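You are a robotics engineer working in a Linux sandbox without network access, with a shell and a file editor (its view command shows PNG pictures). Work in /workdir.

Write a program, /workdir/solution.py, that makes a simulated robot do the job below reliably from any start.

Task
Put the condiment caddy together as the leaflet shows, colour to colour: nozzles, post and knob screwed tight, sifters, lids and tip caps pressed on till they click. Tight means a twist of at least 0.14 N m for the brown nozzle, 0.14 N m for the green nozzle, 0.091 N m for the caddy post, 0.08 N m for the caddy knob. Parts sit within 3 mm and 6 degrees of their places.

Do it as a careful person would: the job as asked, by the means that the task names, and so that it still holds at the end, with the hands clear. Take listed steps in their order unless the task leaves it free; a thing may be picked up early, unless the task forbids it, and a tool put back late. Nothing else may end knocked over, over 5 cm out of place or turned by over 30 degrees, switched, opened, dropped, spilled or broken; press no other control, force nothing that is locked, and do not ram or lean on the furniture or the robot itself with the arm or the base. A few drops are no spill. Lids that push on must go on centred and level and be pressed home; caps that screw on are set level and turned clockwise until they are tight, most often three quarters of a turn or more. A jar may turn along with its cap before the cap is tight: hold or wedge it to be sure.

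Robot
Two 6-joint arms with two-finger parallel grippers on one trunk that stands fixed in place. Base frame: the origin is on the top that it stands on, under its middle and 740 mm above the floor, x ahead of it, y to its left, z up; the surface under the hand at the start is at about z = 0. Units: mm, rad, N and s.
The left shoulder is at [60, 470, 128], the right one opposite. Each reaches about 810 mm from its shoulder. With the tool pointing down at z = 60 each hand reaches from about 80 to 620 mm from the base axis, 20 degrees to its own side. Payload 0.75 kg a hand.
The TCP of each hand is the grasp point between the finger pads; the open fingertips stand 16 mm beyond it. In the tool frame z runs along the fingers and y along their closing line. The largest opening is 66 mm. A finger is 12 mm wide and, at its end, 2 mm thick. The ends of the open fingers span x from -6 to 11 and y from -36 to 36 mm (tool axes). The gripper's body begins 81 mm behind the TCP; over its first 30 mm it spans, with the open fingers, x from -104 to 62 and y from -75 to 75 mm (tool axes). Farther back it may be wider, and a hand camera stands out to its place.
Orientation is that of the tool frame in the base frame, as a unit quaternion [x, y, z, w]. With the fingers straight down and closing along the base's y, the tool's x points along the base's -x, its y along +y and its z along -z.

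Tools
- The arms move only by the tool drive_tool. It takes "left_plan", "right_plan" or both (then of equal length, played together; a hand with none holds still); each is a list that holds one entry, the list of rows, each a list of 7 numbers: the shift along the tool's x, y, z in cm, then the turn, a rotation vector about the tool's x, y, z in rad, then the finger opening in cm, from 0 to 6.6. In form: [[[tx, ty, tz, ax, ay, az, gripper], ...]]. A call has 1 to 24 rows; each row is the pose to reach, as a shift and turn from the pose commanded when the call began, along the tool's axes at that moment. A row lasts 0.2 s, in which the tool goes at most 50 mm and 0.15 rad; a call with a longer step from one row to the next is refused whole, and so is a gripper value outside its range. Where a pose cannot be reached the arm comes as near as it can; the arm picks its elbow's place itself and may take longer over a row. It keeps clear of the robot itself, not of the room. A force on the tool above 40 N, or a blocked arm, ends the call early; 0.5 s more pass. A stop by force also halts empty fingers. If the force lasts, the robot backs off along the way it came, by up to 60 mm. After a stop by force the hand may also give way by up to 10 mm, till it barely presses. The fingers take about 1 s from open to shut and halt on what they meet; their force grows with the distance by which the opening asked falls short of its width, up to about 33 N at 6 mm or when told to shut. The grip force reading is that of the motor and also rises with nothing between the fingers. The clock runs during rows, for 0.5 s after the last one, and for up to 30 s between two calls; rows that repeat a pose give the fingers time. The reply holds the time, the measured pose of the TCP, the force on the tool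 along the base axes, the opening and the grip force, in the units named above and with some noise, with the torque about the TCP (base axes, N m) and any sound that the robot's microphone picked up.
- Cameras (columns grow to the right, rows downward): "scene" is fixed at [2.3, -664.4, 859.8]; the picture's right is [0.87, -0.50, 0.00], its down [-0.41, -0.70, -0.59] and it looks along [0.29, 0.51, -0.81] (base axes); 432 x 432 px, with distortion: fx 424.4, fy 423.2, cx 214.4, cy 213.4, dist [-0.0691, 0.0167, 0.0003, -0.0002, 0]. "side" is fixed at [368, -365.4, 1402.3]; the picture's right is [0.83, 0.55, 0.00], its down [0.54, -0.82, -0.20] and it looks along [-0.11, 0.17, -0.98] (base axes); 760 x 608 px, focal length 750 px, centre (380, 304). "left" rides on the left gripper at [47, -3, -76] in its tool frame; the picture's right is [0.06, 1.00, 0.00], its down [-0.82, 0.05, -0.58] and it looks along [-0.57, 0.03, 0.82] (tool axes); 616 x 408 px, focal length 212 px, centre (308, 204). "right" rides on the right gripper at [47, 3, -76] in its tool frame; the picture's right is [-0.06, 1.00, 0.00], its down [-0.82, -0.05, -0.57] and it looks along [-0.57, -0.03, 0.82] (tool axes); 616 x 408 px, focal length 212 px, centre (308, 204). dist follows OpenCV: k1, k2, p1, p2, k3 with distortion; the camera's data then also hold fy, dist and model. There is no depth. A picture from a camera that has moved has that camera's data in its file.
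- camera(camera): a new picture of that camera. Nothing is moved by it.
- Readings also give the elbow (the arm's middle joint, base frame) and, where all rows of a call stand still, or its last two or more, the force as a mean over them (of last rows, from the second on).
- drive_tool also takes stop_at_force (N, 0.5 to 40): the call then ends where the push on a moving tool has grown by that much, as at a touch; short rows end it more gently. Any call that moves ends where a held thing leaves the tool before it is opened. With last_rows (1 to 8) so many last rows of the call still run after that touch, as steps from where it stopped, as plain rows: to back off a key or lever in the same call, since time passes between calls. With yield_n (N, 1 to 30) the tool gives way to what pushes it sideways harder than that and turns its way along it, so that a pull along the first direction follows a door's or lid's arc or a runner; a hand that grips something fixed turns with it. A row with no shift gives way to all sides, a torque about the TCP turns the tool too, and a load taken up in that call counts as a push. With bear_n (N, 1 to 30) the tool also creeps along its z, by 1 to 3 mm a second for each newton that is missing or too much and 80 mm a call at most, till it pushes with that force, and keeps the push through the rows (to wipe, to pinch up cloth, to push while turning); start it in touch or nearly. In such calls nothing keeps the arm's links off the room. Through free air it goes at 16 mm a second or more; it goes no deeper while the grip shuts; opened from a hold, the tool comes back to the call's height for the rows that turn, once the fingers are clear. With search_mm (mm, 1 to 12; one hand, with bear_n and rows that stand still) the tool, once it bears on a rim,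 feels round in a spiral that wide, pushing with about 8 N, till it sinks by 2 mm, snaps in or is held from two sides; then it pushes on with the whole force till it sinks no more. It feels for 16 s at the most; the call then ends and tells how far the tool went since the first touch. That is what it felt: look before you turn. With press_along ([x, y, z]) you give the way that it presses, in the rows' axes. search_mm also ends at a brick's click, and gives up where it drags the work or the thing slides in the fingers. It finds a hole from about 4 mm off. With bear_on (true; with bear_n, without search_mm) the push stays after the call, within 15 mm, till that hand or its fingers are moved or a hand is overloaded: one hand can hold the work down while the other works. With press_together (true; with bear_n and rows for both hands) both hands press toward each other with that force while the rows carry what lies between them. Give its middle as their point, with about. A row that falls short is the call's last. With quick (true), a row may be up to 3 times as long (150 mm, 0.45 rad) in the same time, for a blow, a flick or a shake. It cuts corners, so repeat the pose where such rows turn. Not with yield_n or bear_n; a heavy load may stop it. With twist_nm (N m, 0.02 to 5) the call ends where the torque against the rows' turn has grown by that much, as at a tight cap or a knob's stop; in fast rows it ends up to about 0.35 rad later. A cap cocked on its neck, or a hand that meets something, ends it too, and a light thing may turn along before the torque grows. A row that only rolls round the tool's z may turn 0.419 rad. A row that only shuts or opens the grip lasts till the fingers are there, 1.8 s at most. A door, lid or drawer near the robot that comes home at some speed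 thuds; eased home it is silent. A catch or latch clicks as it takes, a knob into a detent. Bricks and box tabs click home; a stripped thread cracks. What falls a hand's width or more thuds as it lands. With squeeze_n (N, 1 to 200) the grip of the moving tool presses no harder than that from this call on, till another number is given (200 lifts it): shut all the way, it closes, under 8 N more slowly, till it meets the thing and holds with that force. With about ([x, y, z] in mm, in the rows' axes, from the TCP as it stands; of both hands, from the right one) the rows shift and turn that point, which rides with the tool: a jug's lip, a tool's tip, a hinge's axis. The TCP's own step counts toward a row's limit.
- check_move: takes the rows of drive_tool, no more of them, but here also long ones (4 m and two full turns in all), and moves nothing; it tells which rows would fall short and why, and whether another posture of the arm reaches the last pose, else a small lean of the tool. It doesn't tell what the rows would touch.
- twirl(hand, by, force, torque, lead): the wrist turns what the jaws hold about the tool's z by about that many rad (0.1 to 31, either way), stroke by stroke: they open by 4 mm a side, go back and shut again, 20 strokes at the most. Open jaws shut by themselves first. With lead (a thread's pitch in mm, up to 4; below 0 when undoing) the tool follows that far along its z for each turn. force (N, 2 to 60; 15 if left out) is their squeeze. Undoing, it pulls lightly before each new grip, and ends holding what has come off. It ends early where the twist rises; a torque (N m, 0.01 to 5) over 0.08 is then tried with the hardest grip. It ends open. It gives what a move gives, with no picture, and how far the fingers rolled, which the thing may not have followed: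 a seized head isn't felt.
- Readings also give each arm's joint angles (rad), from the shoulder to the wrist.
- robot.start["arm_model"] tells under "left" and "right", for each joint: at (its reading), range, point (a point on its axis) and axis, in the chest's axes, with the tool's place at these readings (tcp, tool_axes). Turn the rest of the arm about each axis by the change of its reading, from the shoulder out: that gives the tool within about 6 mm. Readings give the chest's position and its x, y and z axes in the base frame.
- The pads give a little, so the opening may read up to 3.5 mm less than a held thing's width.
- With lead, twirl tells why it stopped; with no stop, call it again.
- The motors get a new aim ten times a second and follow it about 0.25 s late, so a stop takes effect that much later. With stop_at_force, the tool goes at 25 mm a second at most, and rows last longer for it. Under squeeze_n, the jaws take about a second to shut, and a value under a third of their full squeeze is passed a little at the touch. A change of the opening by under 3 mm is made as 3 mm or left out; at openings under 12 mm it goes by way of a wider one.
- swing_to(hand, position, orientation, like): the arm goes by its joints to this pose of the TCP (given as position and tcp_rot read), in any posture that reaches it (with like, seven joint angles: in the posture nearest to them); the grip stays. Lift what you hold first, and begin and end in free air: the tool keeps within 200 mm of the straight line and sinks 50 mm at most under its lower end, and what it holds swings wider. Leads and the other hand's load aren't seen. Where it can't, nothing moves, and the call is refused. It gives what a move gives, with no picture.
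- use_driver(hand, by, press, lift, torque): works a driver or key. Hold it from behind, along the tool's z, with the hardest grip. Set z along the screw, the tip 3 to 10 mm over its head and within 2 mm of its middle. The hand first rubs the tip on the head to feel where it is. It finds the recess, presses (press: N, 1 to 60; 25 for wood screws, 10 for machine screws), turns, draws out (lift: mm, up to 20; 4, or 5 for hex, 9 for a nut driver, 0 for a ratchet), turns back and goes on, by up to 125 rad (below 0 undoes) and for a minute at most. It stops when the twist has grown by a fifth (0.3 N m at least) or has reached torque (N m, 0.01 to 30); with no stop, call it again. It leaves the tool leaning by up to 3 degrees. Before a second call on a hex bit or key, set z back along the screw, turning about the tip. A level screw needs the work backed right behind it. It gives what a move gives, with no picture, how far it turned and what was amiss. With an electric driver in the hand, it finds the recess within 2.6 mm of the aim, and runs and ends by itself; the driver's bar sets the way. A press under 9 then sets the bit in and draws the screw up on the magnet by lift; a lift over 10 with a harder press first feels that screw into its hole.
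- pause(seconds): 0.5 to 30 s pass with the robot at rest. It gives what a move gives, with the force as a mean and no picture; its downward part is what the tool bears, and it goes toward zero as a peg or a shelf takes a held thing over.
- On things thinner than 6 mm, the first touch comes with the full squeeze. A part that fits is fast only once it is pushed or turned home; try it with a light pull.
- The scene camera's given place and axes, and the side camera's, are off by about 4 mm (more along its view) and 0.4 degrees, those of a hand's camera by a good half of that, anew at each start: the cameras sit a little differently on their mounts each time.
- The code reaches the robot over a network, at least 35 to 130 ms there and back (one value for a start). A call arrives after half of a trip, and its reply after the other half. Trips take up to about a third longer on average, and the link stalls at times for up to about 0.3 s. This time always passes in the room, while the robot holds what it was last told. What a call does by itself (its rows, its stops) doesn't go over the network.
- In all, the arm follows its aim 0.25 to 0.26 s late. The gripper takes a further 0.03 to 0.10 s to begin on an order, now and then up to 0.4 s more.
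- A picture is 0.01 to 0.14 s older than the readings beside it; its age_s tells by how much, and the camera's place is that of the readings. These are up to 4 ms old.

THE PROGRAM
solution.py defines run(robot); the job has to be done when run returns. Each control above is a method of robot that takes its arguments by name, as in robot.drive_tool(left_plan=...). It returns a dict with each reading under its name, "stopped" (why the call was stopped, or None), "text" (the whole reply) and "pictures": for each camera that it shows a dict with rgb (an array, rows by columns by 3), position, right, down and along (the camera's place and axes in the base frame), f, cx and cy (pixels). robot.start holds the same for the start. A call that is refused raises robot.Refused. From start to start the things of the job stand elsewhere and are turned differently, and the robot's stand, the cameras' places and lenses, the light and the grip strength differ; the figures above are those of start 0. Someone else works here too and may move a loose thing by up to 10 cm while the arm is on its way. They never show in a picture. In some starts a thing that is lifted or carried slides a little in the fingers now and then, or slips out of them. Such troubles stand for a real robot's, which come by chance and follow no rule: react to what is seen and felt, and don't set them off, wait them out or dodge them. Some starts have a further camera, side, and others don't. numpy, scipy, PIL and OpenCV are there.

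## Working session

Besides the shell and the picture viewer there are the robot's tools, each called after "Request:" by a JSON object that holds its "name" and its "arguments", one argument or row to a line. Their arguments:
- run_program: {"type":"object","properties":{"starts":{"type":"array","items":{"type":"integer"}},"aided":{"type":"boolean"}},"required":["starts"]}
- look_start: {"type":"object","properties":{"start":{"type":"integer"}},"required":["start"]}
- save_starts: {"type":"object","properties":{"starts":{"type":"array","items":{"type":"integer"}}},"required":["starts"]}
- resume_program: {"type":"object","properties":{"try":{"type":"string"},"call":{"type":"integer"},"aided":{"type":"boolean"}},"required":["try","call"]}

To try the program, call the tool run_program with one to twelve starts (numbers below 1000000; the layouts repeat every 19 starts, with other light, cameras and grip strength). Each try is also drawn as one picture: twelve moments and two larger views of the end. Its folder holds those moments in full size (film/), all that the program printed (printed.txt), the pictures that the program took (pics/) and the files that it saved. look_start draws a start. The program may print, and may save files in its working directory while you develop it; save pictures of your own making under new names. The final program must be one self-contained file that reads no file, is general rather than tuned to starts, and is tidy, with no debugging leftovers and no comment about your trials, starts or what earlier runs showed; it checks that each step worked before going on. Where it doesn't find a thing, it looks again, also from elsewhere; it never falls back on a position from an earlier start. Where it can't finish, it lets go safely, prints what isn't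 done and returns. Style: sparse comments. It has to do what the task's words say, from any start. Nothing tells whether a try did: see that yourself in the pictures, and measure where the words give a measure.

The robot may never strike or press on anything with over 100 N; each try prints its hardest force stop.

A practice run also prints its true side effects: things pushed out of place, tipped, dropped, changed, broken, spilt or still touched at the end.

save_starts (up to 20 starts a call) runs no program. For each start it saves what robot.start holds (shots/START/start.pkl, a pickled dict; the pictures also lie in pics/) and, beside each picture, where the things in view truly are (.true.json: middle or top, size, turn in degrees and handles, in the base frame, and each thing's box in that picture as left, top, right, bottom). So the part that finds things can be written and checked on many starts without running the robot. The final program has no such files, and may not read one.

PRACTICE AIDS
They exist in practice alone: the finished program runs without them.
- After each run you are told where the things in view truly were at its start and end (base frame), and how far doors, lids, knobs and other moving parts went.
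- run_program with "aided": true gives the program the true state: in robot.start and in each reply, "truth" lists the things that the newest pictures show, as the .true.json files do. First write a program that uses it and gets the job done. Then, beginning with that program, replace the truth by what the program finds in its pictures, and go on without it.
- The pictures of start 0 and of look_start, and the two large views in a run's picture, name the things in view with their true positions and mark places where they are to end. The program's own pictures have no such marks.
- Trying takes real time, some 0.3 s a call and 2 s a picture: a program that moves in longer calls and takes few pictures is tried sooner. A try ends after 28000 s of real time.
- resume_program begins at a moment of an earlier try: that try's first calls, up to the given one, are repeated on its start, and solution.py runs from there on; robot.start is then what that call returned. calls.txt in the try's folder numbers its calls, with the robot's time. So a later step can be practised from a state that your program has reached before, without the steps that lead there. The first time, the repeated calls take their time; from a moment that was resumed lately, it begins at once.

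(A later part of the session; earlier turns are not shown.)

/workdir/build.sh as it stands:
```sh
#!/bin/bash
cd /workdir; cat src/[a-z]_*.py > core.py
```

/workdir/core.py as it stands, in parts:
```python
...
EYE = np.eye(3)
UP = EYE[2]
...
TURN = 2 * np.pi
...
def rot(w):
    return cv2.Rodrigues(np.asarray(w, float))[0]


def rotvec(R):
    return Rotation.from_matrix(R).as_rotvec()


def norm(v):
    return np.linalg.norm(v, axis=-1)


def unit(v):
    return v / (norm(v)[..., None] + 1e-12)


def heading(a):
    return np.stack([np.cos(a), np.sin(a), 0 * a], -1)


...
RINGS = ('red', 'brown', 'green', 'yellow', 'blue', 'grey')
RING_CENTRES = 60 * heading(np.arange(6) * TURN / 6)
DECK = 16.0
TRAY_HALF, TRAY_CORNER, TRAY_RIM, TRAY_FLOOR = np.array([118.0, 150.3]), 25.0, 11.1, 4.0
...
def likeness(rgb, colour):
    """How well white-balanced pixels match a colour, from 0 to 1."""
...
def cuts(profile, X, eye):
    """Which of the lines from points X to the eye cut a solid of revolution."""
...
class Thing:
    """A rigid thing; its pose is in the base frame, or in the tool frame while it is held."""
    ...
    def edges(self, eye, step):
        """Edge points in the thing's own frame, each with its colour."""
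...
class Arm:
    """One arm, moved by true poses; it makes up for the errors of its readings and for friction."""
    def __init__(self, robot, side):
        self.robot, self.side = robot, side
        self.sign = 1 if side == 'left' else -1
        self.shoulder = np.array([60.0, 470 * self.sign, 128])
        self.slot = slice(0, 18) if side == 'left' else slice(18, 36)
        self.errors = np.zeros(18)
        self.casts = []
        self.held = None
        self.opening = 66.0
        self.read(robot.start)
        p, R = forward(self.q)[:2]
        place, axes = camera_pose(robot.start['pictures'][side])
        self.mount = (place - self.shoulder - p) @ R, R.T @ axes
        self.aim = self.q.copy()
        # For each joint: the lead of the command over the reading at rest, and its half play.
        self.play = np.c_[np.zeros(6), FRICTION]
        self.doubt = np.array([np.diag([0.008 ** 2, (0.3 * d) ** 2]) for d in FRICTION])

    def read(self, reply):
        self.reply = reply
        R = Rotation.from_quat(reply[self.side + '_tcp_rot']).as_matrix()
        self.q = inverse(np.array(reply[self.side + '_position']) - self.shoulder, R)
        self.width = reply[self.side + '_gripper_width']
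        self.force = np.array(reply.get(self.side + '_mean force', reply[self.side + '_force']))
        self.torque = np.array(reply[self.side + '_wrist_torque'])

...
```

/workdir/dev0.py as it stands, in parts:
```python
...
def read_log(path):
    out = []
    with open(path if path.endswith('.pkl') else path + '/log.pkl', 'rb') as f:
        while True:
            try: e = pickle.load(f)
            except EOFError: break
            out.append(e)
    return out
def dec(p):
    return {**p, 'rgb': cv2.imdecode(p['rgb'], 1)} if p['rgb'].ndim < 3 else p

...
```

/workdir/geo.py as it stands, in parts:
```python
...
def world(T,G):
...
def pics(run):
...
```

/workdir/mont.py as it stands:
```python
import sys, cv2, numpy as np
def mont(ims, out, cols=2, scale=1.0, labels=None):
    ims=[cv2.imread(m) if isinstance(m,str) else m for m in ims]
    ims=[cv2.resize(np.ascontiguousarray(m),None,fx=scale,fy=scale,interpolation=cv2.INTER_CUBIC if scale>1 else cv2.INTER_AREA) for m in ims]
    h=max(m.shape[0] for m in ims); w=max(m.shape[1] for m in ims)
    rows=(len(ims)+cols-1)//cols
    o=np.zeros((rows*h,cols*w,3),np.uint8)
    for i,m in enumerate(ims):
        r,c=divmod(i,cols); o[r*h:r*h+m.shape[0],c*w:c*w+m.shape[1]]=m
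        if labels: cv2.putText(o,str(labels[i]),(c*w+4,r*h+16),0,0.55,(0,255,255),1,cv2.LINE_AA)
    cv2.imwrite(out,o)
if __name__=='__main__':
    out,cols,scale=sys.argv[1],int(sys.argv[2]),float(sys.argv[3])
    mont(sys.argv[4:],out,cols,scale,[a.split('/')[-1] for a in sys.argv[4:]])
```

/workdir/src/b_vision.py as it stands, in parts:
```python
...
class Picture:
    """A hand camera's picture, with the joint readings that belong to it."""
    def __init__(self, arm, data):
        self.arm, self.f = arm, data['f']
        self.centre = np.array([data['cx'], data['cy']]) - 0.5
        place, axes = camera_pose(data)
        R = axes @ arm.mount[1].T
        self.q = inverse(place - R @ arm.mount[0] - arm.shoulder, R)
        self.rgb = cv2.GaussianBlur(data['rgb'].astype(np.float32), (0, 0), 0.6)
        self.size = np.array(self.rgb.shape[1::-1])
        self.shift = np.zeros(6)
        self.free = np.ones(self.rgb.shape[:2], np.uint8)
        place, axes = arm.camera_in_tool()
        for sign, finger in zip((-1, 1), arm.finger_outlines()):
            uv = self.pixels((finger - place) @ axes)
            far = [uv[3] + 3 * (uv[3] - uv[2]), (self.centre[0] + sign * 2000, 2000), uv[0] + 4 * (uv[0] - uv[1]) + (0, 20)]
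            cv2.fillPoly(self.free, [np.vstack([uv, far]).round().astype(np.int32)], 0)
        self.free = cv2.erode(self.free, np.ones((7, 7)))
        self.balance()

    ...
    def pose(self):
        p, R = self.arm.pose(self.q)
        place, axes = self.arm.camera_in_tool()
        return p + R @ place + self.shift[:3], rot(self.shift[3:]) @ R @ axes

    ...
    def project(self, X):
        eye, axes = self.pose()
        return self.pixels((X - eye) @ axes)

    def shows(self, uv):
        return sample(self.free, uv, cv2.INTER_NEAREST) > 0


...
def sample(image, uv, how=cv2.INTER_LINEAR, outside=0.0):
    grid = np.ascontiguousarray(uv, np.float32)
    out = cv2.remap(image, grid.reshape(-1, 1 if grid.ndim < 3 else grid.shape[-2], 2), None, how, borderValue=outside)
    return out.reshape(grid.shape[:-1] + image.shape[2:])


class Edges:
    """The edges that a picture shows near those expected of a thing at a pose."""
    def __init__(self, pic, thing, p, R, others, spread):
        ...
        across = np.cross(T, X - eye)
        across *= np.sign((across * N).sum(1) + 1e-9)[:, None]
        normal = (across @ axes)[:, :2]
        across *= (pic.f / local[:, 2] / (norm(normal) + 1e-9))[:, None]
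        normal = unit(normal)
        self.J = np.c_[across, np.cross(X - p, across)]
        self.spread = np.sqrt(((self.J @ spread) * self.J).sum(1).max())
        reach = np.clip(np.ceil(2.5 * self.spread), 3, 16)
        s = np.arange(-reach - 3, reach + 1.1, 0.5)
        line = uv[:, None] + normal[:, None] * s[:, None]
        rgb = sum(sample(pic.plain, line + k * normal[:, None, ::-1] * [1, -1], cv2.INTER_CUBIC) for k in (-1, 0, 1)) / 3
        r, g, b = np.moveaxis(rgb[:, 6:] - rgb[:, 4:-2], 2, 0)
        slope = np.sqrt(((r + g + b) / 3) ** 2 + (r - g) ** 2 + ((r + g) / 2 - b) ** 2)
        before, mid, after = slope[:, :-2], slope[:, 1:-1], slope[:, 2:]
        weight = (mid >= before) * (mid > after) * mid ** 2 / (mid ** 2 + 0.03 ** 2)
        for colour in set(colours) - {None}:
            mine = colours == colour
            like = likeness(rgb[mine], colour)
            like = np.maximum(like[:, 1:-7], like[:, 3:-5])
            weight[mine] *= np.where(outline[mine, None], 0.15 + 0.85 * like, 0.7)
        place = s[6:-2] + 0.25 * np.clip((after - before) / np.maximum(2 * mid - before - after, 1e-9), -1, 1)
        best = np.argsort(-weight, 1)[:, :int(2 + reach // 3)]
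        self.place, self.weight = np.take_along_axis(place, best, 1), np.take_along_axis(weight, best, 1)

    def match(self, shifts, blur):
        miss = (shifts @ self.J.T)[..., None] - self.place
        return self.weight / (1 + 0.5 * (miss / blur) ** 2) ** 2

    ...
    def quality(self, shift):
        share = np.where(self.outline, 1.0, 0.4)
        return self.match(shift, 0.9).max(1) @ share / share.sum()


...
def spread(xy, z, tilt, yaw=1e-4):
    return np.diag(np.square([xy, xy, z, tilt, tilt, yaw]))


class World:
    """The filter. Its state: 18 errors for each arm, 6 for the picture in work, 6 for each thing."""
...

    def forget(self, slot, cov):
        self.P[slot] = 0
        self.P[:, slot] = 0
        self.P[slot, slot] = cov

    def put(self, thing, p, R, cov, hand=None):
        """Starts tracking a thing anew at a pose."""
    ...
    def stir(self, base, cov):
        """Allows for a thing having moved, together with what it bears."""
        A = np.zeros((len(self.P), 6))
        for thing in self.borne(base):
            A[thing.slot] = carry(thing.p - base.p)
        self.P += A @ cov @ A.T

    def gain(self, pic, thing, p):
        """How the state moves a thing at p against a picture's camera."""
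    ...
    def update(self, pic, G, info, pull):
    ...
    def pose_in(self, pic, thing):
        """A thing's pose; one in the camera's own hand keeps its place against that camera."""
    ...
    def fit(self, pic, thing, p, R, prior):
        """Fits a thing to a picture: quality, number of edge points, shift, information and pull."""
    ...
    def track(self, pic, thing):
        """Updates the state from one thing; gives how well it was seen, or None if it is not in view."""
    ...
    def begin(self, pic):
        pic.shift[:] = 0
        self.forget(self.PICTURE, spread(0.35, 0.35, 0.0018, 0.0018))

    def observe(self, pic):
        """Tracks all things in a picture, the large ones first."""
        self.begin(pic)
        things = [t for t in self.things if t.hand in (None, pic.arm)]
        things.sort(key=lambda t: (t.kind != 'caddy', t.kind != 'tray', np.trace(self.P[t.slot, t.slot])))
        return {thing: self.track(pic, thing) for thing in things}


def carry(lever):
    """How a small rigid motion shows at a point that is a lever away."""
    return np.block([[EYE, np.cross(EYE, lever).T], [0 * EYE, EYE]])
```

```bash
cd /workdir && cat > src/d_find.py <<'E'


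# ---------------------------------------------------------------- finding

def ground(x0, x1, y0, y1, z, step):
    x, y = np.meshgrid(np.arange(x0, x1, step), np.arange(y0, y1, step), indexing='ij')
    return np.dstack([x, y, 0 * x + z])


def band(distance, lo, hi):
    inside = (distance >= lo) & (distance <= hi)
    return inside / inside.sum()


def correlate(image, kernel):
    return cv2.filter2D(image.astype(np.float32), -1, kernel.astype(np.float32), borderType=cv2.BORDER_CONSTANT)


def find_caddy(world, pic, caddy):
    """Finds the caddy by its coloured rings, even if the camera's pose is far off."""
    grid = ground(60, 600, -400, 400, 30, 2.0)
    uv = pic.project(grid)
    rgb, shown = sample(pic.plain, uv), pic.shows(uv)
    r = norm(ground(-44, 45, -44, 45, 0, 2.0))
    rings = [i for i, name in enumerate(RINGS) if name not in ('brown', 'grey')]
    maps = []
    for i in rings:
        like = likeness(rgb, RINGS[i]) * shown
        maps.append(np.max([correlate(like, band(r, 21 * k, 26 * k) - band(r, 0, 11 * k) - band(r, 33 * k, 38 * k))
                            for k in (0.87, 1, 1.13)], 0))
    wide = [cv2.dilate(np.clip(m, 0, 0.6), np.ones((7, 7))) + m / 20 for m in maps]
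    best = (0,)
    for yaw in np.arange(0, TURN, 0.08):
        for k in (0.87, 1, 1.13):
            cells = (k * RING_CENTRES[rings] @ rot(UP * yaw).T / 2)[:, :2].round().astype(int)
            total = sum(np.roll(m, -c, (0, 1)) for m, c in zip(wide, cells))
            if total.max() > best[0]:
                best = total.max(), yaw, np.array(np.unravel_index(total.argmax(), total.shape)), cells
    if best[0] < 1.6:
        return False
    _, yaw, middle, cells = best
    marks = []
    for i, m, (a, b) in zip(rings, maps, np.maximum(middle + cells - 5, 0)):
        window = m[a:a + 11, b:b + 11]
        if window.size and window.max() > 0.3:
            marks.append((RING_CENTRES[i] + 30 * UP, uv[a:a + 11, b:b + 11].reshape(-1, 2)[window.argmax()]))
    if len(marks) < 3:
        return False
    saved = world.save()
    known = caddy in world.things
    if known:
        world.stir(caddy, spread(1e-3, 1e-3, 1e-5))
    else:
        world.put(caddy, grid[tuple(middle)] * [1, 1, 0], rot(UP * yaw), spread(60, 0.05, 3e-4, 0.3))
    world.begin(pic)
    for noise in (12, 5, 2):
        J, miss = [], []
        for local, seen in marks:
            X = caddy.p + caddy.R @ local
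            J.append(np.transpose(pic.project(X + EYE) - pic.project(X)) @ carry(X - caddy.p)[:3] / noise)
            miss.append((seen - pic.project(X)) / noise)
        J = np.vstack(J)
        world.update(pic, world.gain(pic, caddy, caddy.p), J.T @ J, J.T @ np.concatenate(miss))
    if (world.track(pic, caddy) or 0) > 0.55:
        return True
    world.restore(saved)
    return False


def find_trays(world, pics):
    """The poses of up to two trays: white oblongs on a top that isn't white."""
    grid = ground(-100, 760, -800, 800, 9, 4.0)
    total, seen = 0, 0
    for pic in pics:
        uv = pic.project(grid)
        shown = pic.shows(uv) & (norm(grid - pic.pose()[0]) < 640)
        total = total + shown * (2 * likeness(sample(pic.plain, uv), 'white') - 1)
        seen = seen + shown
    white = total / np.maximum(seen, 1)
    yaws = np.arange(-TURN / 4, TURN / 4, TURN / 72)
    scores = []
    for yaw in yaws:
        d = tray_distance(ground(-208, 209, -208, 209, 0, 4.0) @ rot(UP * yaw))
        scores.append(correlate(white, (band(d, -14, 0) - band(d, 0, 14) + band(d, -999, 0)) / 3))
    scores, out = np.array(scores), []
    while len(out) < 2 and scores.max() > 0.42:
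        k, i, j = np.unravel_index(scores.argmax(), scores.shape)
        out.append((grid[i, j] * [1, 1, 0], rot(UP * yaws[k])))
        scores[:, norm(grid - grid[i, j]) < 2 * TRAY_HALF[0]] = 0
    return out


def tray_distance(local):
    """Signed distance to a tray's outline, for points in its frame."""
    d = abs(local[..., :2]) - TRAY_HALF + TRAY_CORNER
    return norm(np.maximum(d, 0)) + np.minimum(d.max(-1), 0) - TRAY_CORNER


def floor_at(world, X):
    """The height of what a loose thing would lie on."""
    z = np.zeros(X.shape[:-1])
    for thing in world.things:
        if thing.kind == 'tray':
            z = np.where(tray_distance((X - thing.p) @ thing.R) < 0, TRAY_FLOOR, z)
        elif thing.kind == 'caddy':
            z = np.where(norm((X - thing.p)[..., :2]) < thing.radius, DECK, z)
    return z


def unexplained(world, pic, colour):
    """A picture's likeness to a colour, and where it shows neither fingers nor a known part."""
    free = pic.free.copy()
    e = heading(np.arange(20) * TURN / 20)
    eye, axes = pic.pose()
    for thing in world.things:
        p, R = thing.pose()
        for shape, at, tint in thing.pieces:
            if (thing.kind != 'caddy' or tint == colour or tint == 'steel') and (p - eye) @ axes[:, 2] > 10:
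                circles = [pic.project(p + (at + (r + 0.7) * e + z * UP) @ R.T).clip(-3000, 3000) for r, z in shape if r > 0]
                for pair in zip(circles, circles[1:]):
                    cv2.fillConvexPoly(free, cv2.convexHull(np.vstack(pair).round().astype(np.int32)), 0)
    return likeness(pic.plain, colour), free


def postures(thing, fallen):
    """The ways in which a thing may rest: its axes and its middle's height."""
    out = [(EYE, thing.height / 2)]
    if thing.kind in ('tip cap', 'shaker', 'cruet', 'post') and (fallen or thing.kind == 'tip cap'):
        count = 12 if thing.kind == 'tip cap' else 24
        out += [(rot(UP * a) @ rot([0, TURN / 4, 0]), thing.radius) for a in np.arange(count) * TURN / count]
    return out


def outline_scores(pics, maps, thing, R, middles):
    """How well a thing's outline parts its colour from other colours, at many places."""
    total, count = np.zeros(len(middles)), np.zeros(len(middles))
    blocks = np.unique((middles[:, :2] // 48).astype(int), axis=0, return_inverse=True)[1].ravel()
    for block in range(blocks.max() + 1):
        mine = blocks == block
        feet = middles[mine] - R[:, 2] * thing.height / 2
        for pic, (like, free) in zip(pics, maps):
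            if not pic.shows(pic.project(middles[mine])).any():
                continue
            eye = (pic.pose()[0] - feet.mean(0)) @ R
            X, T, N, outline, _ = thing.edges(eye, thing.extent / 4)
            across = unit(np.cross(T, X - eye))
            across *= np.sign((across * N).sum(1))[:, None]
            far = X + 3 * across
            keep = outline & ~cuts(thing.pieces[0][0], far + 300 * unit(far - eye), eye)
            inner, outer = (pic.project(feet[:, None] + (X + k * across)[keep] @ R.T) for k in (-2.5, 3))
            known, beside = (sample(free, uv, cv2.INTER_NEAREST) for uv in (inner, outer))
            weight = 1 / (keep.sum() + 1)
            total[mine] += weight * (known * (sample(like, inner) - np.where(beside, sample(like, outer), 0.3))).sum(1)
            count[mine] += weight * known.sum(1)
    return total / (count + 0.5)


def holes(pics, thing, p, R):
    """How spotted the top of a thing is."""
    X = p + (np.vstack([r * heading(np.arange(24) * TURN / 24) for r in (4, 7, 9, 11)]) + thing.height * UP) @ R.T
    marks = []
    for pic in pics:
        uv = pic.project(X)
        if pic.shows(uv).all():
            value = sample(pic.plain, uv).max(1)
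            marks.append(1 - np.percentile(value, 6) / np.percentile(value, 60))
    return np.median(marks) if marks else 0.15


def candidates(world, pics, thing, grid, fallen=False):
    """Where a thing may be, as (score, p, R), the best first."""
    maps = [unexplained(world, pic, thing.colour) for pic in pics]
    peaks, kept = [], {}
    for R, lift in postures(thing, fallen):
        if lift not in kept:
            middles = grid + lift * UP
            core = 0.6 * min(thing.radius, lift) * np.vstack([EYE, -EYE[:2]])
            total, count = 0, 0.3
            for pic, (like, free) in zip(pics, maps):
                uv = pic.project(middles[:, None] + core)
                known = sample(free, uv, cv2.INTER_NEAREST)
                total, count = total + (known * sample(like, uv)).mean(1), count + known.mean(1)
            kept[lift] = middles[np.argsort(-total / count)[:min(int((total / count > 0.4).sum()), 1200)]]
        middles = kept[lift]
        scores = outline_scores(pics, maps, thing, R, middles) if len(middles) else np.zeros(1)
        for _ in range(3):
            i = scores.argmax()
            if scores[i] > 0.15:
                peaks.append((scores[i], middles[i] - R[:, 2] * thing.height / 2, R))
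                scores[norm(middles - middles[i]) < thing.radius] = 0
    peaks.sort(key=lambda peak: -peak[0])
    out = []
    for score, p, R in peaks[:3 if len(kept) == 1 else 7]:
        if score < 0.6 * peaks[0][0]:
            break
        prior = spread(2.0, 0.4, 0.002, 0.15 if R[2, 2] < 0.5 else 1e-4)
        fits = [fit for fit in (world.fit(pic, thing, p, R, prior) for pic in pics) if fit]
        quality = sum(fit[0] * fit[1] for fit in fits) / (sum(fit[1] for fit in fits) + 10)
        score = 0.6 * quality + 0.4 * score
        if thing.kind in ('lid', 'sifter'):
            spotted = np.clip((holes(pics, thing, p, R) - 0.08) / 0.14, 0, 1)
            score -= 0.25 * (spotted if thing.kind == 'lid' else 1 - spotted)
        out.append((score, p, R))
    return sorted(out, key=lambda c: -c[0])
E
python3 - <<'E'
s=open('/workdir/src/b_vision.py').read()
s=s.replace('''    def forget(self, slot, cov):''','''    def save(self):
        return self.P.copy(), [arm.errors.copy() for arm in self.arms], [(t, t.p, t.R) for t in self.things]

    def restore(self, saved):
        P, errors, poses = saved
        self.P[:len(P), :len(P)] = P
        for arm, values in zip(self.arms, errors):
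            arm.errors = values
        self.things = [thing for thing, _, _ in poses]
        for thing, p, R in poses:
            thing.p, thing.R = p, R

    def forget(self, slot, cov):''')
open('/workdir/src/b_vision.py','w').write(s)
E
./build.sh; cat > dv.py <<'E'
# offline helpers
import numpy as np, cv2, types, time, sys
import core
from core import *
from dev0 import read_log, dec
from mont import mont
np.set_printoptions(suppress=True,precision=2,linewidth=200)
def overlay(world,pic,sc=2,things=None):
    im=cv2.resize((np.clip(pic.plain*200,0,255)).astype(np.uint8)[...,::-1],None,fx=sc,fy=sc,interpolation=cv2.INTER_CUBIC)
    c=cv2.findContours(cv2.resize(1-pic.free,None,fx=sc,fy=sc,interpolation=cv2.INTER_NEAREST),cv2.RETR_LIST,cv2.CHAIN_APPROX_SIMPLE)[0]
    cv2.drawContours(im,c,-1,(0,160,255),1)
    for t in things or world.things:
        if t.hand not in (None,pic.arm): continue
        p,R=world.pose_in(pic,t)
        e=Edges(pic,t,p,R,[o for o in world.things if o is not t and o.pieces],np.zeros((6,6)))
        if e.count<10: continue
        m=e.match(np.zeros(6),.9).max(1)
        for u,k in zip(e.uv,m): cv2.circle(im,tuple(((u+.5)*sc*16-8).astype(int)),14,(255,0,255) if k>.4 else (255,255,0),-1,cv2.LINE_AA,4)
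    return im
def truth(rep):
    out={}
    for t in rep.get('truth') or []:
        w=t['name'].split(); n='caddy' if 'caddy' in w and len(w)==2 and w[1]=='caddy' else w[0]+' '+('tip cap' if w[-1]=='cap' else w[-1])
        out[n]=t
    return out
def offline(run):
    L=read_log(run); st=dict(L[0][2]); st['pictures']={k:dec(v) for k,v in st['pictures'].items()}
    robot=types.SimpleNamespace(start=st); arms={s:Arm(robot,s) for s in('left','right')}
    return L,arms,World(list(arms.values()))
E
cat > t10.py <<'E'
from dv import *
for run in sys.argv[1:]:
    L,arms,W=offline(run); pics=[]; T=truth(L[0][2])
    for name,kw,rep in L[1:]:
        T.update(truth(rep))
        if name=='camera': pics.append(Picture(arms[kw['camera']],dec(rep['pictures'][kw['camera']])))
    t0=time.time(); caddy=Thing('caddy','wood')
    for pic in pics[:2]:
        f=Thing('fingers',None,np.zeros(3)); f.hand=pic.arm
        q=W.track(pic,f); print('fingers',q,pic.arm.errors[12:15],pic.arm.errors[15:]*57.3, 'cast',pic.arm.casts)
    done=set()
    for pic in pics:
        if pic.arm not in done:
            ok=find_caddy(W,pic,caddy); print('caddy',ok,caddy.p,T['caddy']['centre'],round(time.time()-t0,1))
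            if ok: done.add(pic.arm)
    tr=find_trays(W,pics[:2]); print([(p,np.degrees(rotvec(R)[2])) for p,R in tr],round(time.time()-t0,1))
    for p,R in tr: W.put(Thing('tray','white'),p,R,spread(8,.05,3e-4,.04))
    for pic in pics: print([q and round(float(q),2) for q in W.observe(pic).values()],end=' ')
    print('\n',[(t.p,np.degrees(rotvec(t.R))[2].round(1)) for t in W.things],round(time.time()-t0,1))
    mont([overlay(W,p,1) for p in pics],'v/a.png',3)
E
OMP_NUM_THREADS=1 python3 t10.py runs/005_start{1,7,9,12,15,17}
```

```text
fingers 0.9651839802247625 [ 2.12  1.4  -1.62] [0.03 0.05 0.08] cast [array([1.02, 1.01, 0.97], dtype=float32), array([1.02, 1.01, 0.97], dtype=float32), array([1.02, 1.01, 0.97], dtype=float32), array([1.02, 1.01, 0.97], dtype=float32), array([1.02, 1.01, 0.97], dtype=float32)]
fingers 0.9344545894037218 [-2.06  0.99  0.22] [ 0.03 -0.06  0.01] cast [array([1.04, 0.99, 0.97], dtype=float32), array([1.04, 0.99, 0.97], dtype=float32), array([1.04, 0.99, 0.96], dtype=float32), array([1.04, 0.99, 0.97], dtype=float32), array([1.04, 0.99, 0.97], dtype=float32)]
caddy True [259.09  42.29   0.  ] [256.0, 48.0, 16.0] 0.3
caddy True [256.19  45.68  -0.  ] [256.0, 48.0, 16.0] 0.4
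[(array([296., 332.,   0.]), np.float64(-1.0177774980683254e-13)), (array([ 304., -220.,    0.]), np.float64(-1.0177774980683254e-13))] 0.7
[0.69, None, 0.8] [0.73, None, 0.89] [0.51, 0.83, None] [0.71, None, 0.85] [0.55, 0.87, 0.67] [0.7, 0.81, 0.95] [0.68, 0.8, None] [0.74, None, 0.87] [0.65, 0.94, None] [0.69, None, 0.91] [None, 0.82, None] [None, None, 0.87] 
 [(array([254.59,  46.7 ,  -0.  ]), np.float64(93.6)), (array([298.41, 333.68,  -0.  ]), np.float64(0.2)), (array([ 300.14, -216.46,    0.  ]), np.float64(0.2))] 1.1
fingers 0.9276832786568853 [-3.23 -0.24 -2.26] [-0.1   0.2   0.19] cast [array([0.99, 1.02, 0.99], dtype=float32), array([0.99, 1.02, 0.99], dtype=float32), array([0.99, 1.02, 0.99], dtype=float32), array([0.99, 1.02, 0.99], dtype=float32), array([1.  , 1.02, 0.98], dtype=float32)]
fingers 0.8851322169076378 [-2.71 -1.76  5.16] [-0.26  0.11 -0.16] cast [array([1.01, 1.02, 0.98], dtype=float32), array([1.  , 1.02, 0.98], dtype=float32), array([1.01, 1.02, 0.97], dtype=float32), array([1.  , 1.02, 0.98], dtype=float32), array([1.  , 1.02, 0.98], dtype=float32)]
caddy True [300.83  50.01  -0.  ] [296.0, 58.0, 16.0] 0.3
caddy True [292.    55.41  -0.  ] [296.0, 58.0, 16.0] 0.5
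[(array([288., 332.,   0.]), np.float64(-1.0177774980683254e-13)), (array([ 304., -220.,    0.]), np.float64(-1.0177774980683254e-13))] 0.7
[0.63, None, 0.77] [0.7, None, 0.91] [0.42, 0.84, None] [0.69, None, 0.81] [0.48, 0.84, 0.73] [0.59, 0.8, 0.94] [0.62, 0.78, None] [0.68, None, 0.84] [0.57, 0.94, None] [0.66, None, 0.92] [None, 0.85, None] [None, None, 0.85] 
 [(array([293.86,  56.1 ,  -0.01]), np.float64(-95.1)), (array([296.9 , 333.57,   0.  ]), np.float64(0.2)), (array([ 298.85, -216.27,    0.  ]), np.float64(0.2))] 1.1
fingers 0.9585302868107201 [ 0.22 -0.19 -3.13] [0.03 0.11 0.13] cast [array([1.07, 1.01, 0.92], dtype=float32), array([1.08, 1.02, 0.9 ], dtype=float32), array([1.07, 1.01, 0.92], dtype=float32), array([1.07, 1.01, 0.92], dtype=float32), array([1.07, 1.01, 0.92], dtype=float32)]
fingers 0.9610350705822316 [-1.72 -0.12  2.03] [-0.22  0.16  0.1 ] cast [array([1.05, 1.  , 0.95], dtype=float32), array([1.05, 1.  , 0.95], dtype=float32), array([1.05, 1.  , 0.94], dtype=float32), array([1.05, 1.  , 0.95], dtype=float32), array([1.05, 1.  , 0.94], dtype=float32)]
caddy True [ 317.2  -143.28    0.  ] [316.0, -148.0, 16.0] 0.2
caddy True [ 328.11 -145.13   -0.  ] [316.0, -148.0, 16.0] 0.4
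[(array([364., 140.,   0.]), np.float64(-1.0177774980683254e-13)), (array([ 364., -412.,    0.]), np.float64(-1.0177774980683254e-13))] 0.6
[0.68, 0.93, 0.86] [0.72, 0.86, None] [0.78, 0.67, 0.79] [0.6, None, 0.84] [0.58, 0.62, 0.8] [0.64, 0.85, 0.67] [0.69, None, 0.82] [0.71, 0.89, None] [0.68, None, 0.78] [0.59, 0.84, None] [None, None, 0.78] [None, 0.82, None] 
 [(array([ 323.95, -144.84,   -0.  ]), np.float64(-7.3)), (array([357.11, 138.6 ,   0.  ]), np.float64(0.3)), (array([ 359.5 , -411.82,    0.  ]), np.float64(0.3))] 1.0
fingers 0.9543414407846923 [-5.09  0.26  1.29] [0.16 0.18 0.19] cast [array([1.03, 1.01, 0.96], dtype=float32), array([1.04, 1.02, 0.94], dtype=float32), array([1.03, 1.01, 0.96], dtype=float32), array([1.03, 1.01, 0.96], dtype=float32), array([1.03, 1.01, 0.96], dtype=float32)]
fingers 0.9614423997307113 [ 3.73 -0.19  1.67] [-0.01  0.17 -0.54] cast [array([1.06, 1.01, 0.93], dtype=float32), array([1.06, 1.01, 0.93], dtype=float32), array([1.06, 1.01, 0.93], dtype=float32), array([1.06, 1.01, 0.93], dtype=float32), array([1.06, 1.01, 0.93], dtype=float32)]
caddy True [ 344.6  -149.08    0.  ] [341.0, -147.0, 16.0] 0.3
caddy True [ 341.67 -146.49    0.  ] [341.0, -147.0, 16.0] 0.4
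[(array([344., 140.,   0.]), np.float64(-1.0177774980683254e-13)), (array([ 356., -416.,    0.]), np.float64(-1.0177774980683254e-13))] 0.7
[0.66, 0.9, 0.81] [0.7, 0.84, None] [0.74, 0.62, 0.76] [0.59, None, 0.82] [0.58, 0.68, 0.78] [0.59, 0.85, 0.74] [0.68, None, 0.79] [0.67, 0.86, None] [0.7, None, 0.77] [0.69, 0.88, None] [None, None, 0.74] [None, 0.84, None] 
 [(array([ 341.97, -146.46,    0.  ]), np.float64(-90.4)), (array([350.18, 136.15,  -0.  ]), np.float64(0.3)), (array([ 352.87, -413.96,   -0.  ]), np.float64(0.3))] 1.2
fingers 0.9656798029272678 [ 1.88  0.34 -4.14] [0.16 0.09 0.25] cast [array([1.03, 1.  , 0.97], dtype=float32), array([1.03, 1.  , 0.97], dtype=float32), array([1.03, 1.  , 0.97], dtype=float32), array([1.03, 1.  , 0.97], dtype=float32), array([1.03, 1.  , 0.97], dtype=float32)]
fingers 0.9608803596467234 [-1.55 -1.45  3.96] [-0.13  0.2   0.15] cast [array([1.04, 0.99, 0.97], dtype=float32), array([1.04, 1.  , 0.97], dtype=float32), array([1.04, 0.99, 0.97], dtype=float32), array([1.04, 1.  , 0.97], dtype=float32), array([1.04, 1.  , 0.97], dtype=float32)]
caddy True [ 314.78 -147.02   -0.  ] [321.0, -143.0, 16.0] 0.3
caddy True [ 312.1  -143.07   -0.  ] [321.0, -143.0, 16.0] 0.5
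[(array([344., 136.,   0.]), np.float64(-1.0177774980683254e-13)), (array([ 336., -416.,    0.]), np.float64(-1.0177774980683254e-13))] 0.7
[0.76, 0.9, 0.83] [0.62, 0.82, None] [0.77, 0.6, 0.81] [0.59, None, 0.85] [0.61, 0.73, 0.82] [0.55, 0.83, 0.65] [0.74, None, 0.81] [0.63, 0.84, None] [0.73, None, 0.77] [0.67, 0.8, None] [None, None, 0.77] [None, 0.77, None] 
 [(array([ 313.95, -145.03,    0.01]), np.float64(86.6)), (array([346.33, 133.22,  -0.01]), np.float64(-0.3)), (array([ 341.35, -417.08,   -0.01]), np.float64(-0.3))] 1.2
fingers 0.9292963395922059 [ 0.8   1.82 -1.51] [-0.02  0.02  0.2 ] cast [array([1.02, 1.01, 0.97], dtype=float32), array([1.02, 1.01, 0.97], dtype=float32), array([1.02, 1.01, 0.97], dtype=float32), array([1.02, 1.01, 0.97], dtype=float32), array([1.03, 1.01, 0.97], dtype=float32)]
fingers 0.8998132162749778 [-1.87 -1.54  4.3 ] [ 0.07  0.25 -0.31] cast [array([1.03, 1.01, 0.97], dtype=float32), array([1.02, 1.01, 0.97], dtype=float32), array([1.03, 1.01, 0.97], dtype=float32), array([1.02, 1.01, 0.97], dtype=float32), array([1.02, 1.01, 0.97], dtype=float32)]
caddy True [383.59 -15.92   0.  ] [365.0, 9.0, 16.0] 0.2
caddy True [361.85   0.59  -0.  ] [365.0, 9.0, 16.0] 0.3
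[(array([352., 276.,   0.]), np.float64(-1.0177774980683254e-13)), (array([ 340., -276.,    0.]), np.float64(-1.0177774980683254e-13))] 0.6
[0.72, None, 0.78] [0.7, None, 0.9] [0.61, 0.64, None] [0.64, None, 0.9] [0.56, 0.58, 0.74] [0.59, 0.66, 0.94] [0.71, None, 0.59] [0.69, 0.87, None] [0.63, None, 0.51] [0.71, None, 0.93] [None, None, 0.72] [None, 0.92, None] 
 [(array([367.8 ,   4.41,  -0.01]), np.float64(-96.3)), (array([354.28, 280.4 ,   0.  ]), np.float64(-0.4)), (array([ 350.51, -272.85,    0.01]), np.float64(-0.4))] 0.9
```

View /workdir/v/a.png

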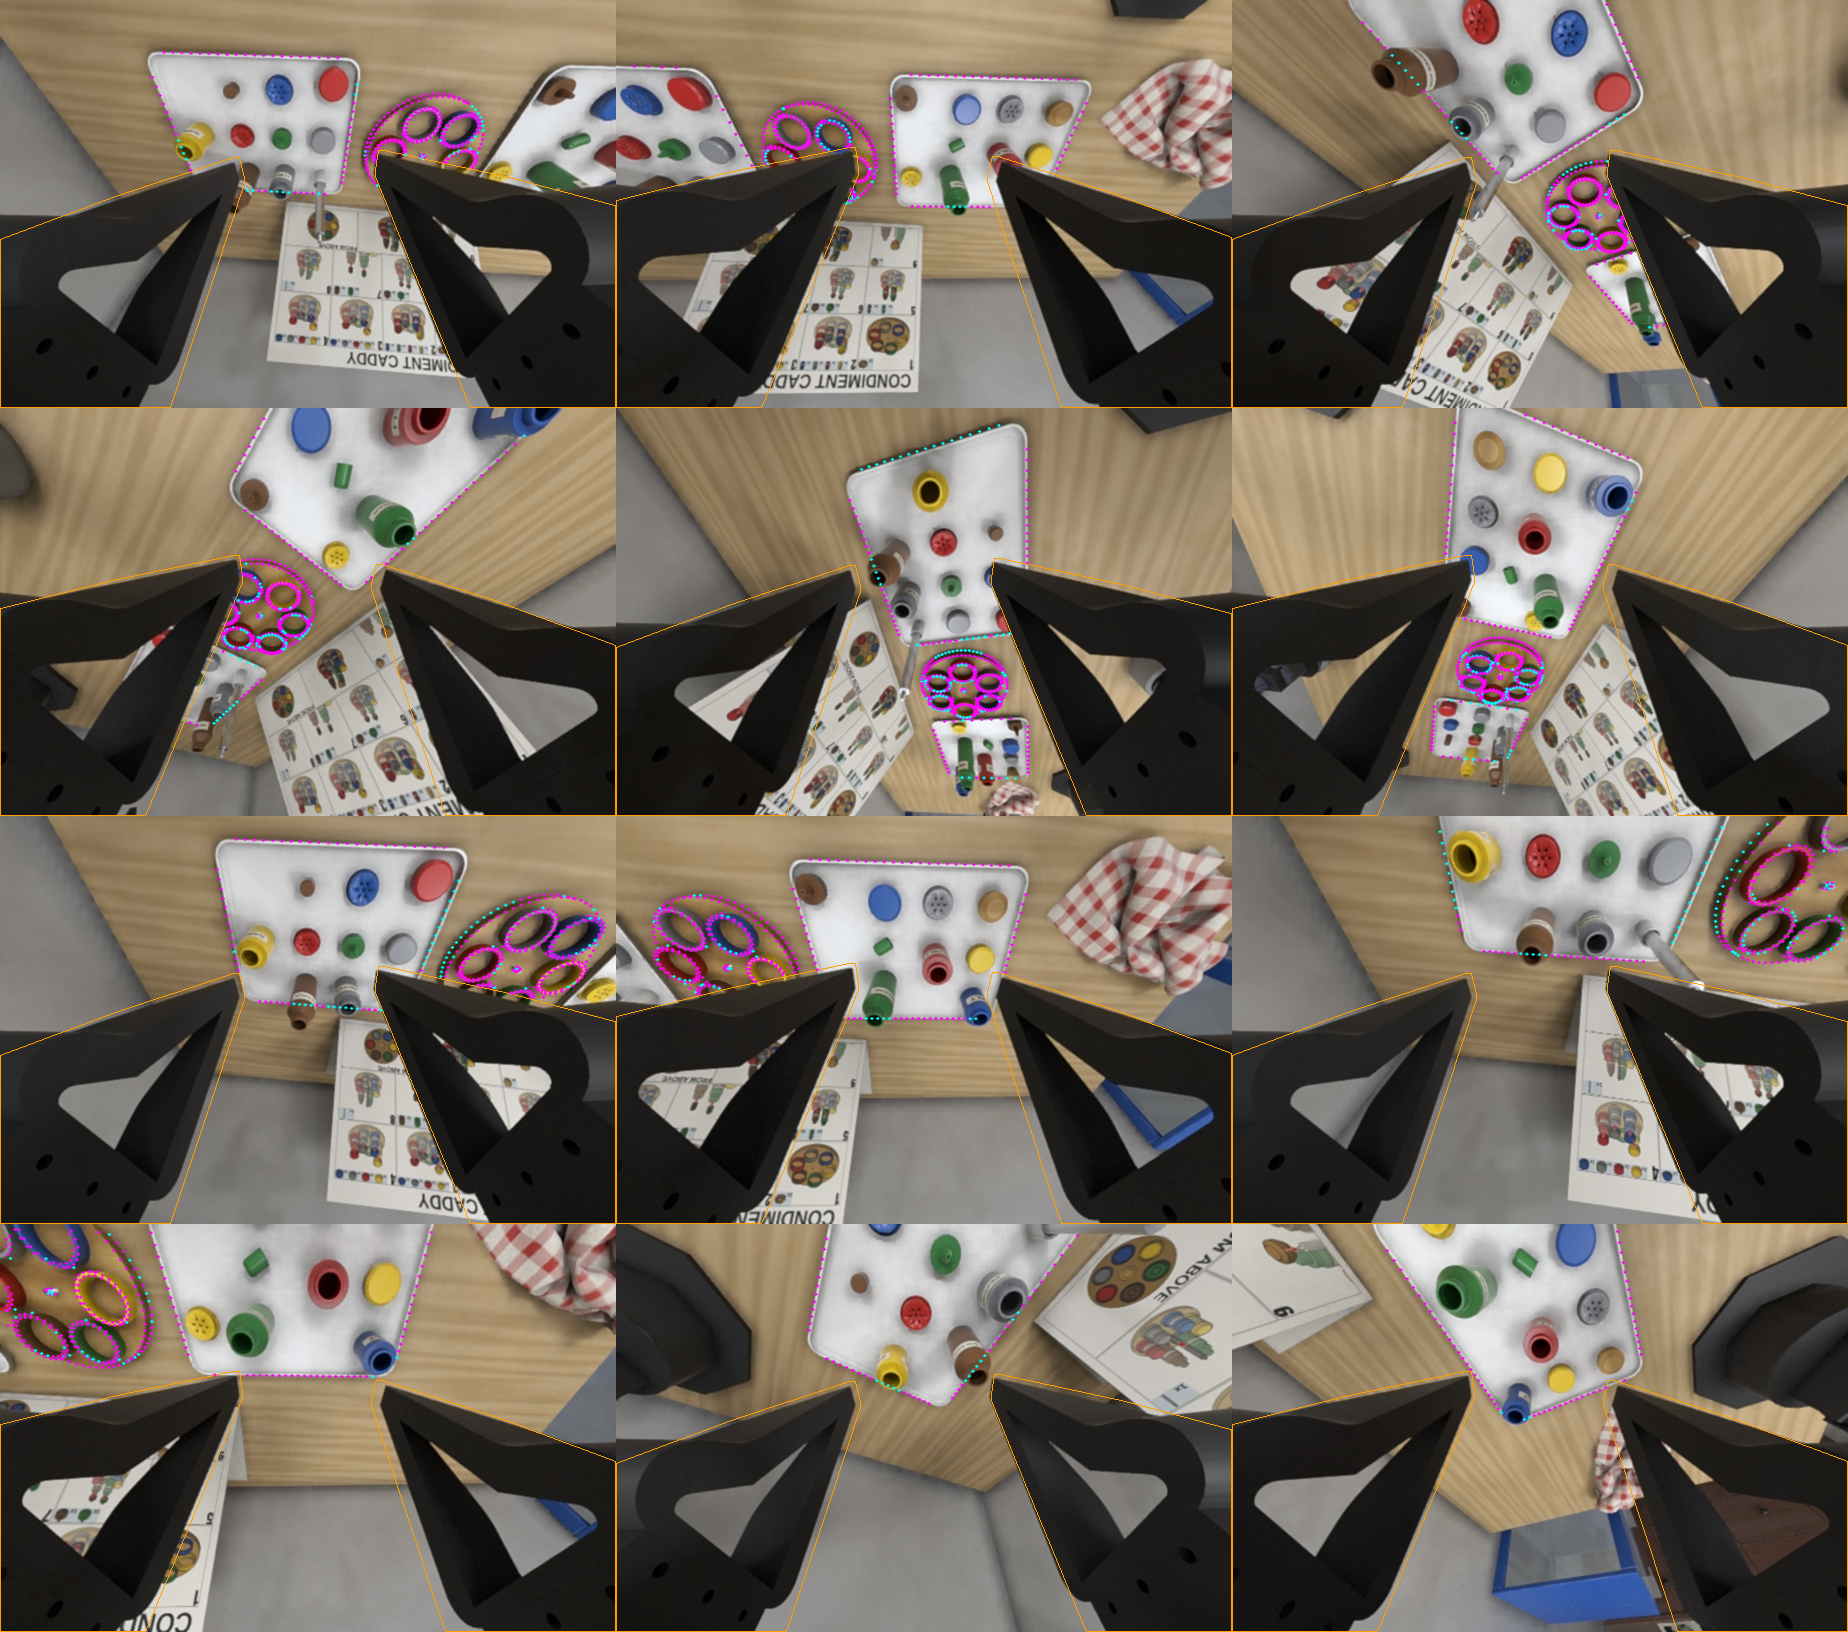

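```bash
cd /workdir && python3 - <<'E'
s=open('/workdir/src/b_vision.py').read()
s=s.replace("uv[0] + 4 * (uv[0] - uv[1]) + (0, 20)]","uv[0] + (sign * 400, 10)]")
s=s.replace("s = np.arange(-reach - 3, reach + 1.1, 0.5)","s = np.arange(-reach - 2.5, reach + 2.6, 0.5)")
s=s.replace("rgb[:, 6:] - rgb[:, 4:-2], 2, 0)","rgb[:, 5:-3] - rgb[:, 3:-5], 2, 0)")
s=s.replace('''        for colour in set(colours) - {None}:
            mine = colours == colour
            like = likeness(rgb[mine], colour)
            like = np.maximum(like[:, 1:-7], like[:, 3:-5])
            weight[mine] *= np.where(outline[mine, None], 0.15 + 0.85 * like, 0.7)
        place = s[6:-2] + 0.25 * np.clip((after - before) / np.maximum(2 * mid - before - after, 1e-9), -1, 1)
        best = np.argsort(-weight, 1)[:, :int(2 + reach // 3)]
        self.place, self.weight = np.take_along_axis(place, best, 1), np.take_along_axis(weight, best, 1)
''','''        favour = 0.6 + 0.4 * mid / (mid + 0.08)
        for colour in set(colours) - {None}:
            mine = colours == colour
            like = likeness(rgb[mine], colour)
            weight[mine] *= np.where(outline[mine, None], 0.15 + 0.85 * np.maximum(like[:, :-10], like[:, 2:-8]), 0.7)
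            favour[mine] *= np.where(outline[mine, None], 1 - 0.5 * like[:, 9:-1], 1)
        place = s[5:-5] + 0.25 * np.clip((after - before) / np.maximum(2 * mid - before - after, 1e-9), -1, 1)
        best = np.argsort(-weight * favour, 1)[:, :int(2 + reach // 3)]
        self.place, self.weight, self.favour = (np.take_along_axis(a, best, 1) for a in (place, weight * favour, favour))
''')
s=s.replace("return self.match(shift, 0.9).max(1) @ share / share.sum()","return (self.match(shift, 0.9) / self.favour).max(1) @ share / share.sum()")
open('/workdir/src/b_vision.py','w').write(s)
E
./build.sh; cat > t10.py <<'E'
from dv import *
import pickle
COL=('yellow','red','grey','blue'); C2=('green','brown')
def parts(): return [Thing('cruet',c) for c in C2]+[Thing('shaker',c) for c in COL]+[Thing('post','steel')]+[Thing('nozzle',c) for c in C2]+[Thing('knob','wood')]+[Thing(k,c) for k in('sifter','lid') for c in COL]+[Thing('tip cap',c) for c in C2]
for run in sys.argv[1:]:
    L,arms,W=offline(run); pics=[]; T=truth(L[0][2])
    for name,kw,rep in L[1:]:
        T.update(truth(rep))
        if name=='camera': pics.append(Picture(arms[kw['camera']],dec(rep['pictures'][kw['camera']])))
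    t0=time.time(); caddy=Thing('caddy','wood')
    def fingers():
      for pic in pics[:2]:
        f=Thing('fingers',None,np.zeros(3)); f.hand=pic.arm; W.track(pic,f)
    fingers()
    for pic in pics[:2]: ok=find_caddy(W,pic,caddy)
    tr=find_trays(W,pics[:2])
    for p,R in tr: W.put(Thing('tray','white'),p,R,spread(8,.05,3e-4,.04))
    for k in range(2):
        if k:
            for a in W.arms: W.forget(a.slot,W.ARM)
            for t in W.things: W.forget(t.slot,spread(20,.05,3e-4,.03))
            fingers()
        Q=[[q and round(float(q),2) for q in W.observe(pic).values()] for pic in pics]
    print(run,Q)
    c=np.array(T['caddy']['centre'])*[1,1,0]; Rw=rot(UP*np.radians(T['caddy']['yaw']))@caddy.R.T
    use=[pics[i] for i in (0,1,6,7,8,9,10,11)]
    grid=ground(100,600,-650,650,0,3.).reshape(-1,3); grid[:,2]=floor_at(W,grid); grid=grid[grid[:,2]==4]
    for th in parts():
        cs=candidates(W,use,th,grid)
        s=f'{th.name:14s}'
        for sc,p,R in cs[:3]: s+=f' | {sc:.2f} {(p+R[:,2]*th.height/2).round()} {"lying %d"%np.degrees(np.arctan2(R[1,2],R[0,2])) if R[2,2]<.5 else ""}'+(f' h{holes(use,th,p,R):.2f}' if th.kind in('lid','sifter') else '')
        if cs:
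            W.put(th,*cs[0][1:],spread(2.5,.3,.003,.15 if cs[0][2][2,2]<.5 else 1e-4))
            if th.name in T: s+='  ERR %.1f'%norm((Rw@(th.middle()-caddy.p)+c-T[th.name]['centre'])[:2])
        print(s,round(time.time()-t0))
    for pic in pics: W.observe(pic)
    print({t.name:(Rw@(t.middle()-caddy.p)+c-T[t.name]['centre']).round(1).tolist() for t in W.things if t.name in T},round(time.time()-t0))
    mont([overlay(W,p,1.5) for p in use[:6]],'v/a.png',2)
E
OMP_NUM_THREADS=1 python3 t10.py runs/005_start{7,17}
```

```text
runs/005_start7 [[0.63, None, 0.78], [0.7, None, 0.91], [0.4, 0.84, None], [0.69, None, 0.81], [0.48, 0.73, 0.84], [0.58, 0.81, 0.93], [0.62, 0.78, None], [0.68, None, 0.84], [0.57, 0.94, None], [0.66, None, 0.92], [None, 0.85, None], [None, None, 0.85]]
green cruet    | 0.49 [370. 298.  59.]   ERR 1.5 2
brown cruet    | 0.48 [ 376. -251.   59.]   ERR 5.2 2
yellow shaker  | 0.64 [ 298. -323.   38.]  | 0.36 [295. 439.  38.]   ERR 2.0 2
red shaker     | 0.58 [229. 277.  38.]  | 0.46 [ 298. -251.   38.]  | 0.37 [ 220. -101.   38.]   ERR 0.8 3
grey shaker    | 0.55 [ 373. -179.   38.]  | 0.37 [205. 373.  38.]  | 0.19 [355. 286.  38.]   ERR 3.3 3
blue shaker    | 0.60 [370. 442.  38.]  | 0.46 [ 223. -182.   38.]  | 0.43 [355. 226.  38.]   ERR 3.8 3
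post           | 0.27 [319. 286.  82.]  | 0.20 [ 328. -308.   82.]  | 0.20 [313. 280.  82.]  4
green nozzle   | 0.70 [ 295. -161.   22.]  4
brown nozzle   | 0.65 [199. 211.  22.]   ERR 2.1 4
knob           | 0.76 [220. 439.  20.]  5
yellow sifter  | 0.66 [295. 298.  10.]  h0.20 | 0.25 [298. 442.  10.]  h0.01  ERR 2.5 5
red sifter     | 0.61 [ 298. -251.   10.]  h0.16  ERR 1.2 5
grey sifter    | 0.62 [208. 376.  10.]  h0.30 | 0.27 [ 376. -119.   10.]  h0.22 | 0.24 [355. 280.  10.]  h0.33  ERR 0.6 5
blue sifter    | 0.72 [ 226. -182.   10.]  h0.23 | 0.23 [358. 226.  10.]  h0.02  ERR 3.1 6
yellow lid     | 0.76 [295. 439.  14.]  h0.02 6
red lid        | 0.73 [ 220. -101.   14.]  h0.01  ERR 0.4 6
grey lid       | 0.25 [ 391. -218.   14.]  h0.10 | 0.04 [ 289. -344.   14.]  h0.19 | -0.01 [355. 286.  14.]  h0.21  ERR 142.1 7
blue lid       | 0.77 [355. 226.  14.]  h0.02  ERR 1.5 7
green tip cap  | 0.57 [295. 202.  13.] lying -59 | 0.57 [292. 205.  13.] lying 119 | 0.52 [292. 202.  13.] lying 150 8
brown tip cap  | 0.69 [ 280. -206.   13.] lying 59 | 0.66 [ 280. -206.   13.] lying -120 | 0.44 [ 280. -206.   16.]   ERR 1.2 9
{'caddy': [0.0, -0.0, -0.0], 'green cruet': [-1.5, 1.1, 0.3], 'brown cruet': [2.1, 0.7, 0.0], 'yellow shaker': [2.2, 0.3, -0.0], 'red shaker': [-1.5, -0.1, 0.1], 'grey shaker': [1.4, 0.8, 0.2], 'blue shaker': [-2.1, 1.3, 0.0], 'brown nozzle': [-0.6, -0.3, -0.5], 'yellow sifter': [-1.5, 0.3, -0.5], 'red sifter': [1.8, 0.2, -0.4], 'grey sifter': [-2.0, -0.2, -0.5], 'blue sifter': [1.2, 0.0, -0.4], 'red lid': [0.7, 0.0, 0.1], 'grey lid': [93.7, -106.4, 0.0], 'blue lid': [-0.9, 0.7, 0.0], 'brown tip cap': [1.8, 0.3, 0.3]} 10
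runs/005_start17 [[0.72, None, 0.83], [0.7, None, 0.9], [0.62, 0.77, None], [0.64, None, 0.9], [0.56, 0.81, 0.75], [0.6, 0.78, 0.94], [0.7, 0.81, None], [0.69, None, 0.87], [0.62, 0.83, None], [0.71, None, 0.93], [None, 0.75, None], [None, None, 0.92]]
green cruet    | 0.49 [397. 232.  59.]   ERR 0.5 2
brown cruet    | 0.48 [ 424. -308.   59.]   ERR 2.1 2
yellow shaker  | 0.68 [ 349. -377.   38.]   ERR 1.6 2
red shaker     | 0.61 [355. 316.  38.]  | 0.39 [ 349. -305.   38.]  | 0.37 [ 265. -155.   38.]   ERR 1.8 2
grey shaker    | 0.58 [ 424. -236.   38.]  | 0.36 [280. 313.  38.]  | 0.24 [343. 307.  38.]   ERR 0.4 3
blue shaker    | 0.64 [430. 385.  38.]  | 0.45 [280. 244.  38.]  | 0.40 [ 274. -236.   38.]   ERR 1.9 3
post           | 0.17 [ 370. -353.   82.]  | 0.16 [ 349. -332.   82.]  | 0.15 [403. 202.  82.]  4
green nozzle   | 0.73 [ 349. -236.   22.]  4
brown nozzle   | 0.68 [265. 151.  22.]   ERR 2.3 4
knob           | 0.79 [280. 385.  20.]  4
yellow sifter  | 0.59 [403. 157.  10.]  h0.15 | 0.26 [355. 388.  10.]  h0.01  ERR 1.6 5
red sifter     | 0.63 [ 349. -305.   10.]  h0.17  ERR 1.0 5
grey sifter    | 0.67 [280. 316.  10.]  h0.26  ERR 1.0 6
blue sifter    | 0.71 [ 277. -236.   10.]  h0.20 | 0.26 [283. 247.  10.]  h0.02  ERR 1.2 6
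yellow lid     | 0.77 [355. 385.  14.]  h0.01 6
red lid        | 0.76 [ 265. -155.   14.]  h0.01  ERR 0.9 6
grey lid       | 0.64 [ 349. -164.   14.]  h0.02 | 0.14 [ 442. -269.   14.]  h0.18 | 0.09 [337. 307.  14.]  h0.15  ERR 2.3 7
blue lid       | 0.78 [280. 244.  14.]  h0.02  ERR 1.1 7
green tip cap  | 0.74 [337. 235.  13.] lying -59 | 0.67 [337. 238.  13.] lying 119 | 0.44 [337. 235.  16.]  8
brown tip cap  | 0.68 [ 274. -305.   16.]  | 0.37 [ 280. -305.   13.] lying 29 | 0.34 [ 274. -302.   13.] lying 119  ERR 1.9 8
{'caddy': [0.0, -0.0, -0.0], 'green cruet': [0.3, -0.0, 0.2], 'brown cruet': [-0.4, -0.9, 0.0], 'yellow shaker': [-1.1, -0.6, 0.0], 'red shaker': [0.3, -0.0, 0.1], 'grey shaker': [-0.7, -0.5, 0.1], 'blue shaker': [0.6, 0.1, -0.0], 'brown nozzle': [-0.5, -0.3, -0.5], 'yellow sifter': [-0.0, -0.3, -0.6], 'red sifter': [-0.9, -0.5, -0.5], 'grey sifter': [0.1, 0.1, -0.4], 'blue sifter': [-0.9, -0.2, -0.4], 'red lid': [-0.7, -0.0, 0.1], 'grey lid': [-0.7, -0.2, 0.2], 'blue lid': [-0.0, 0.0, 0.1], 'brown tip cap': [-1.0, -0.3, -0.5]} 10
```

```bash
cd /workdir && sed -i "s#mont(\[overlay(W,p,1.5) for p in use\[:6\]\],'v/a.png',2)#mont([overlay(W,p,3)[:660,360:1400] for p in use[2:6]]+[cv2.resize(np.clip(p.plain*200,0,255).astype(np.uint8)[:220,120:467,::-1],None,fx=3,fy=3,interpolation=cv2.INTER_CUBIC) for p in (use[2],use[4])],'v/a.png',2)#" t10.py && OMP_NUM_THREADS=1 python3 t10.py runs/005_start7 >/dev/null
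```

```text
(no output)
```

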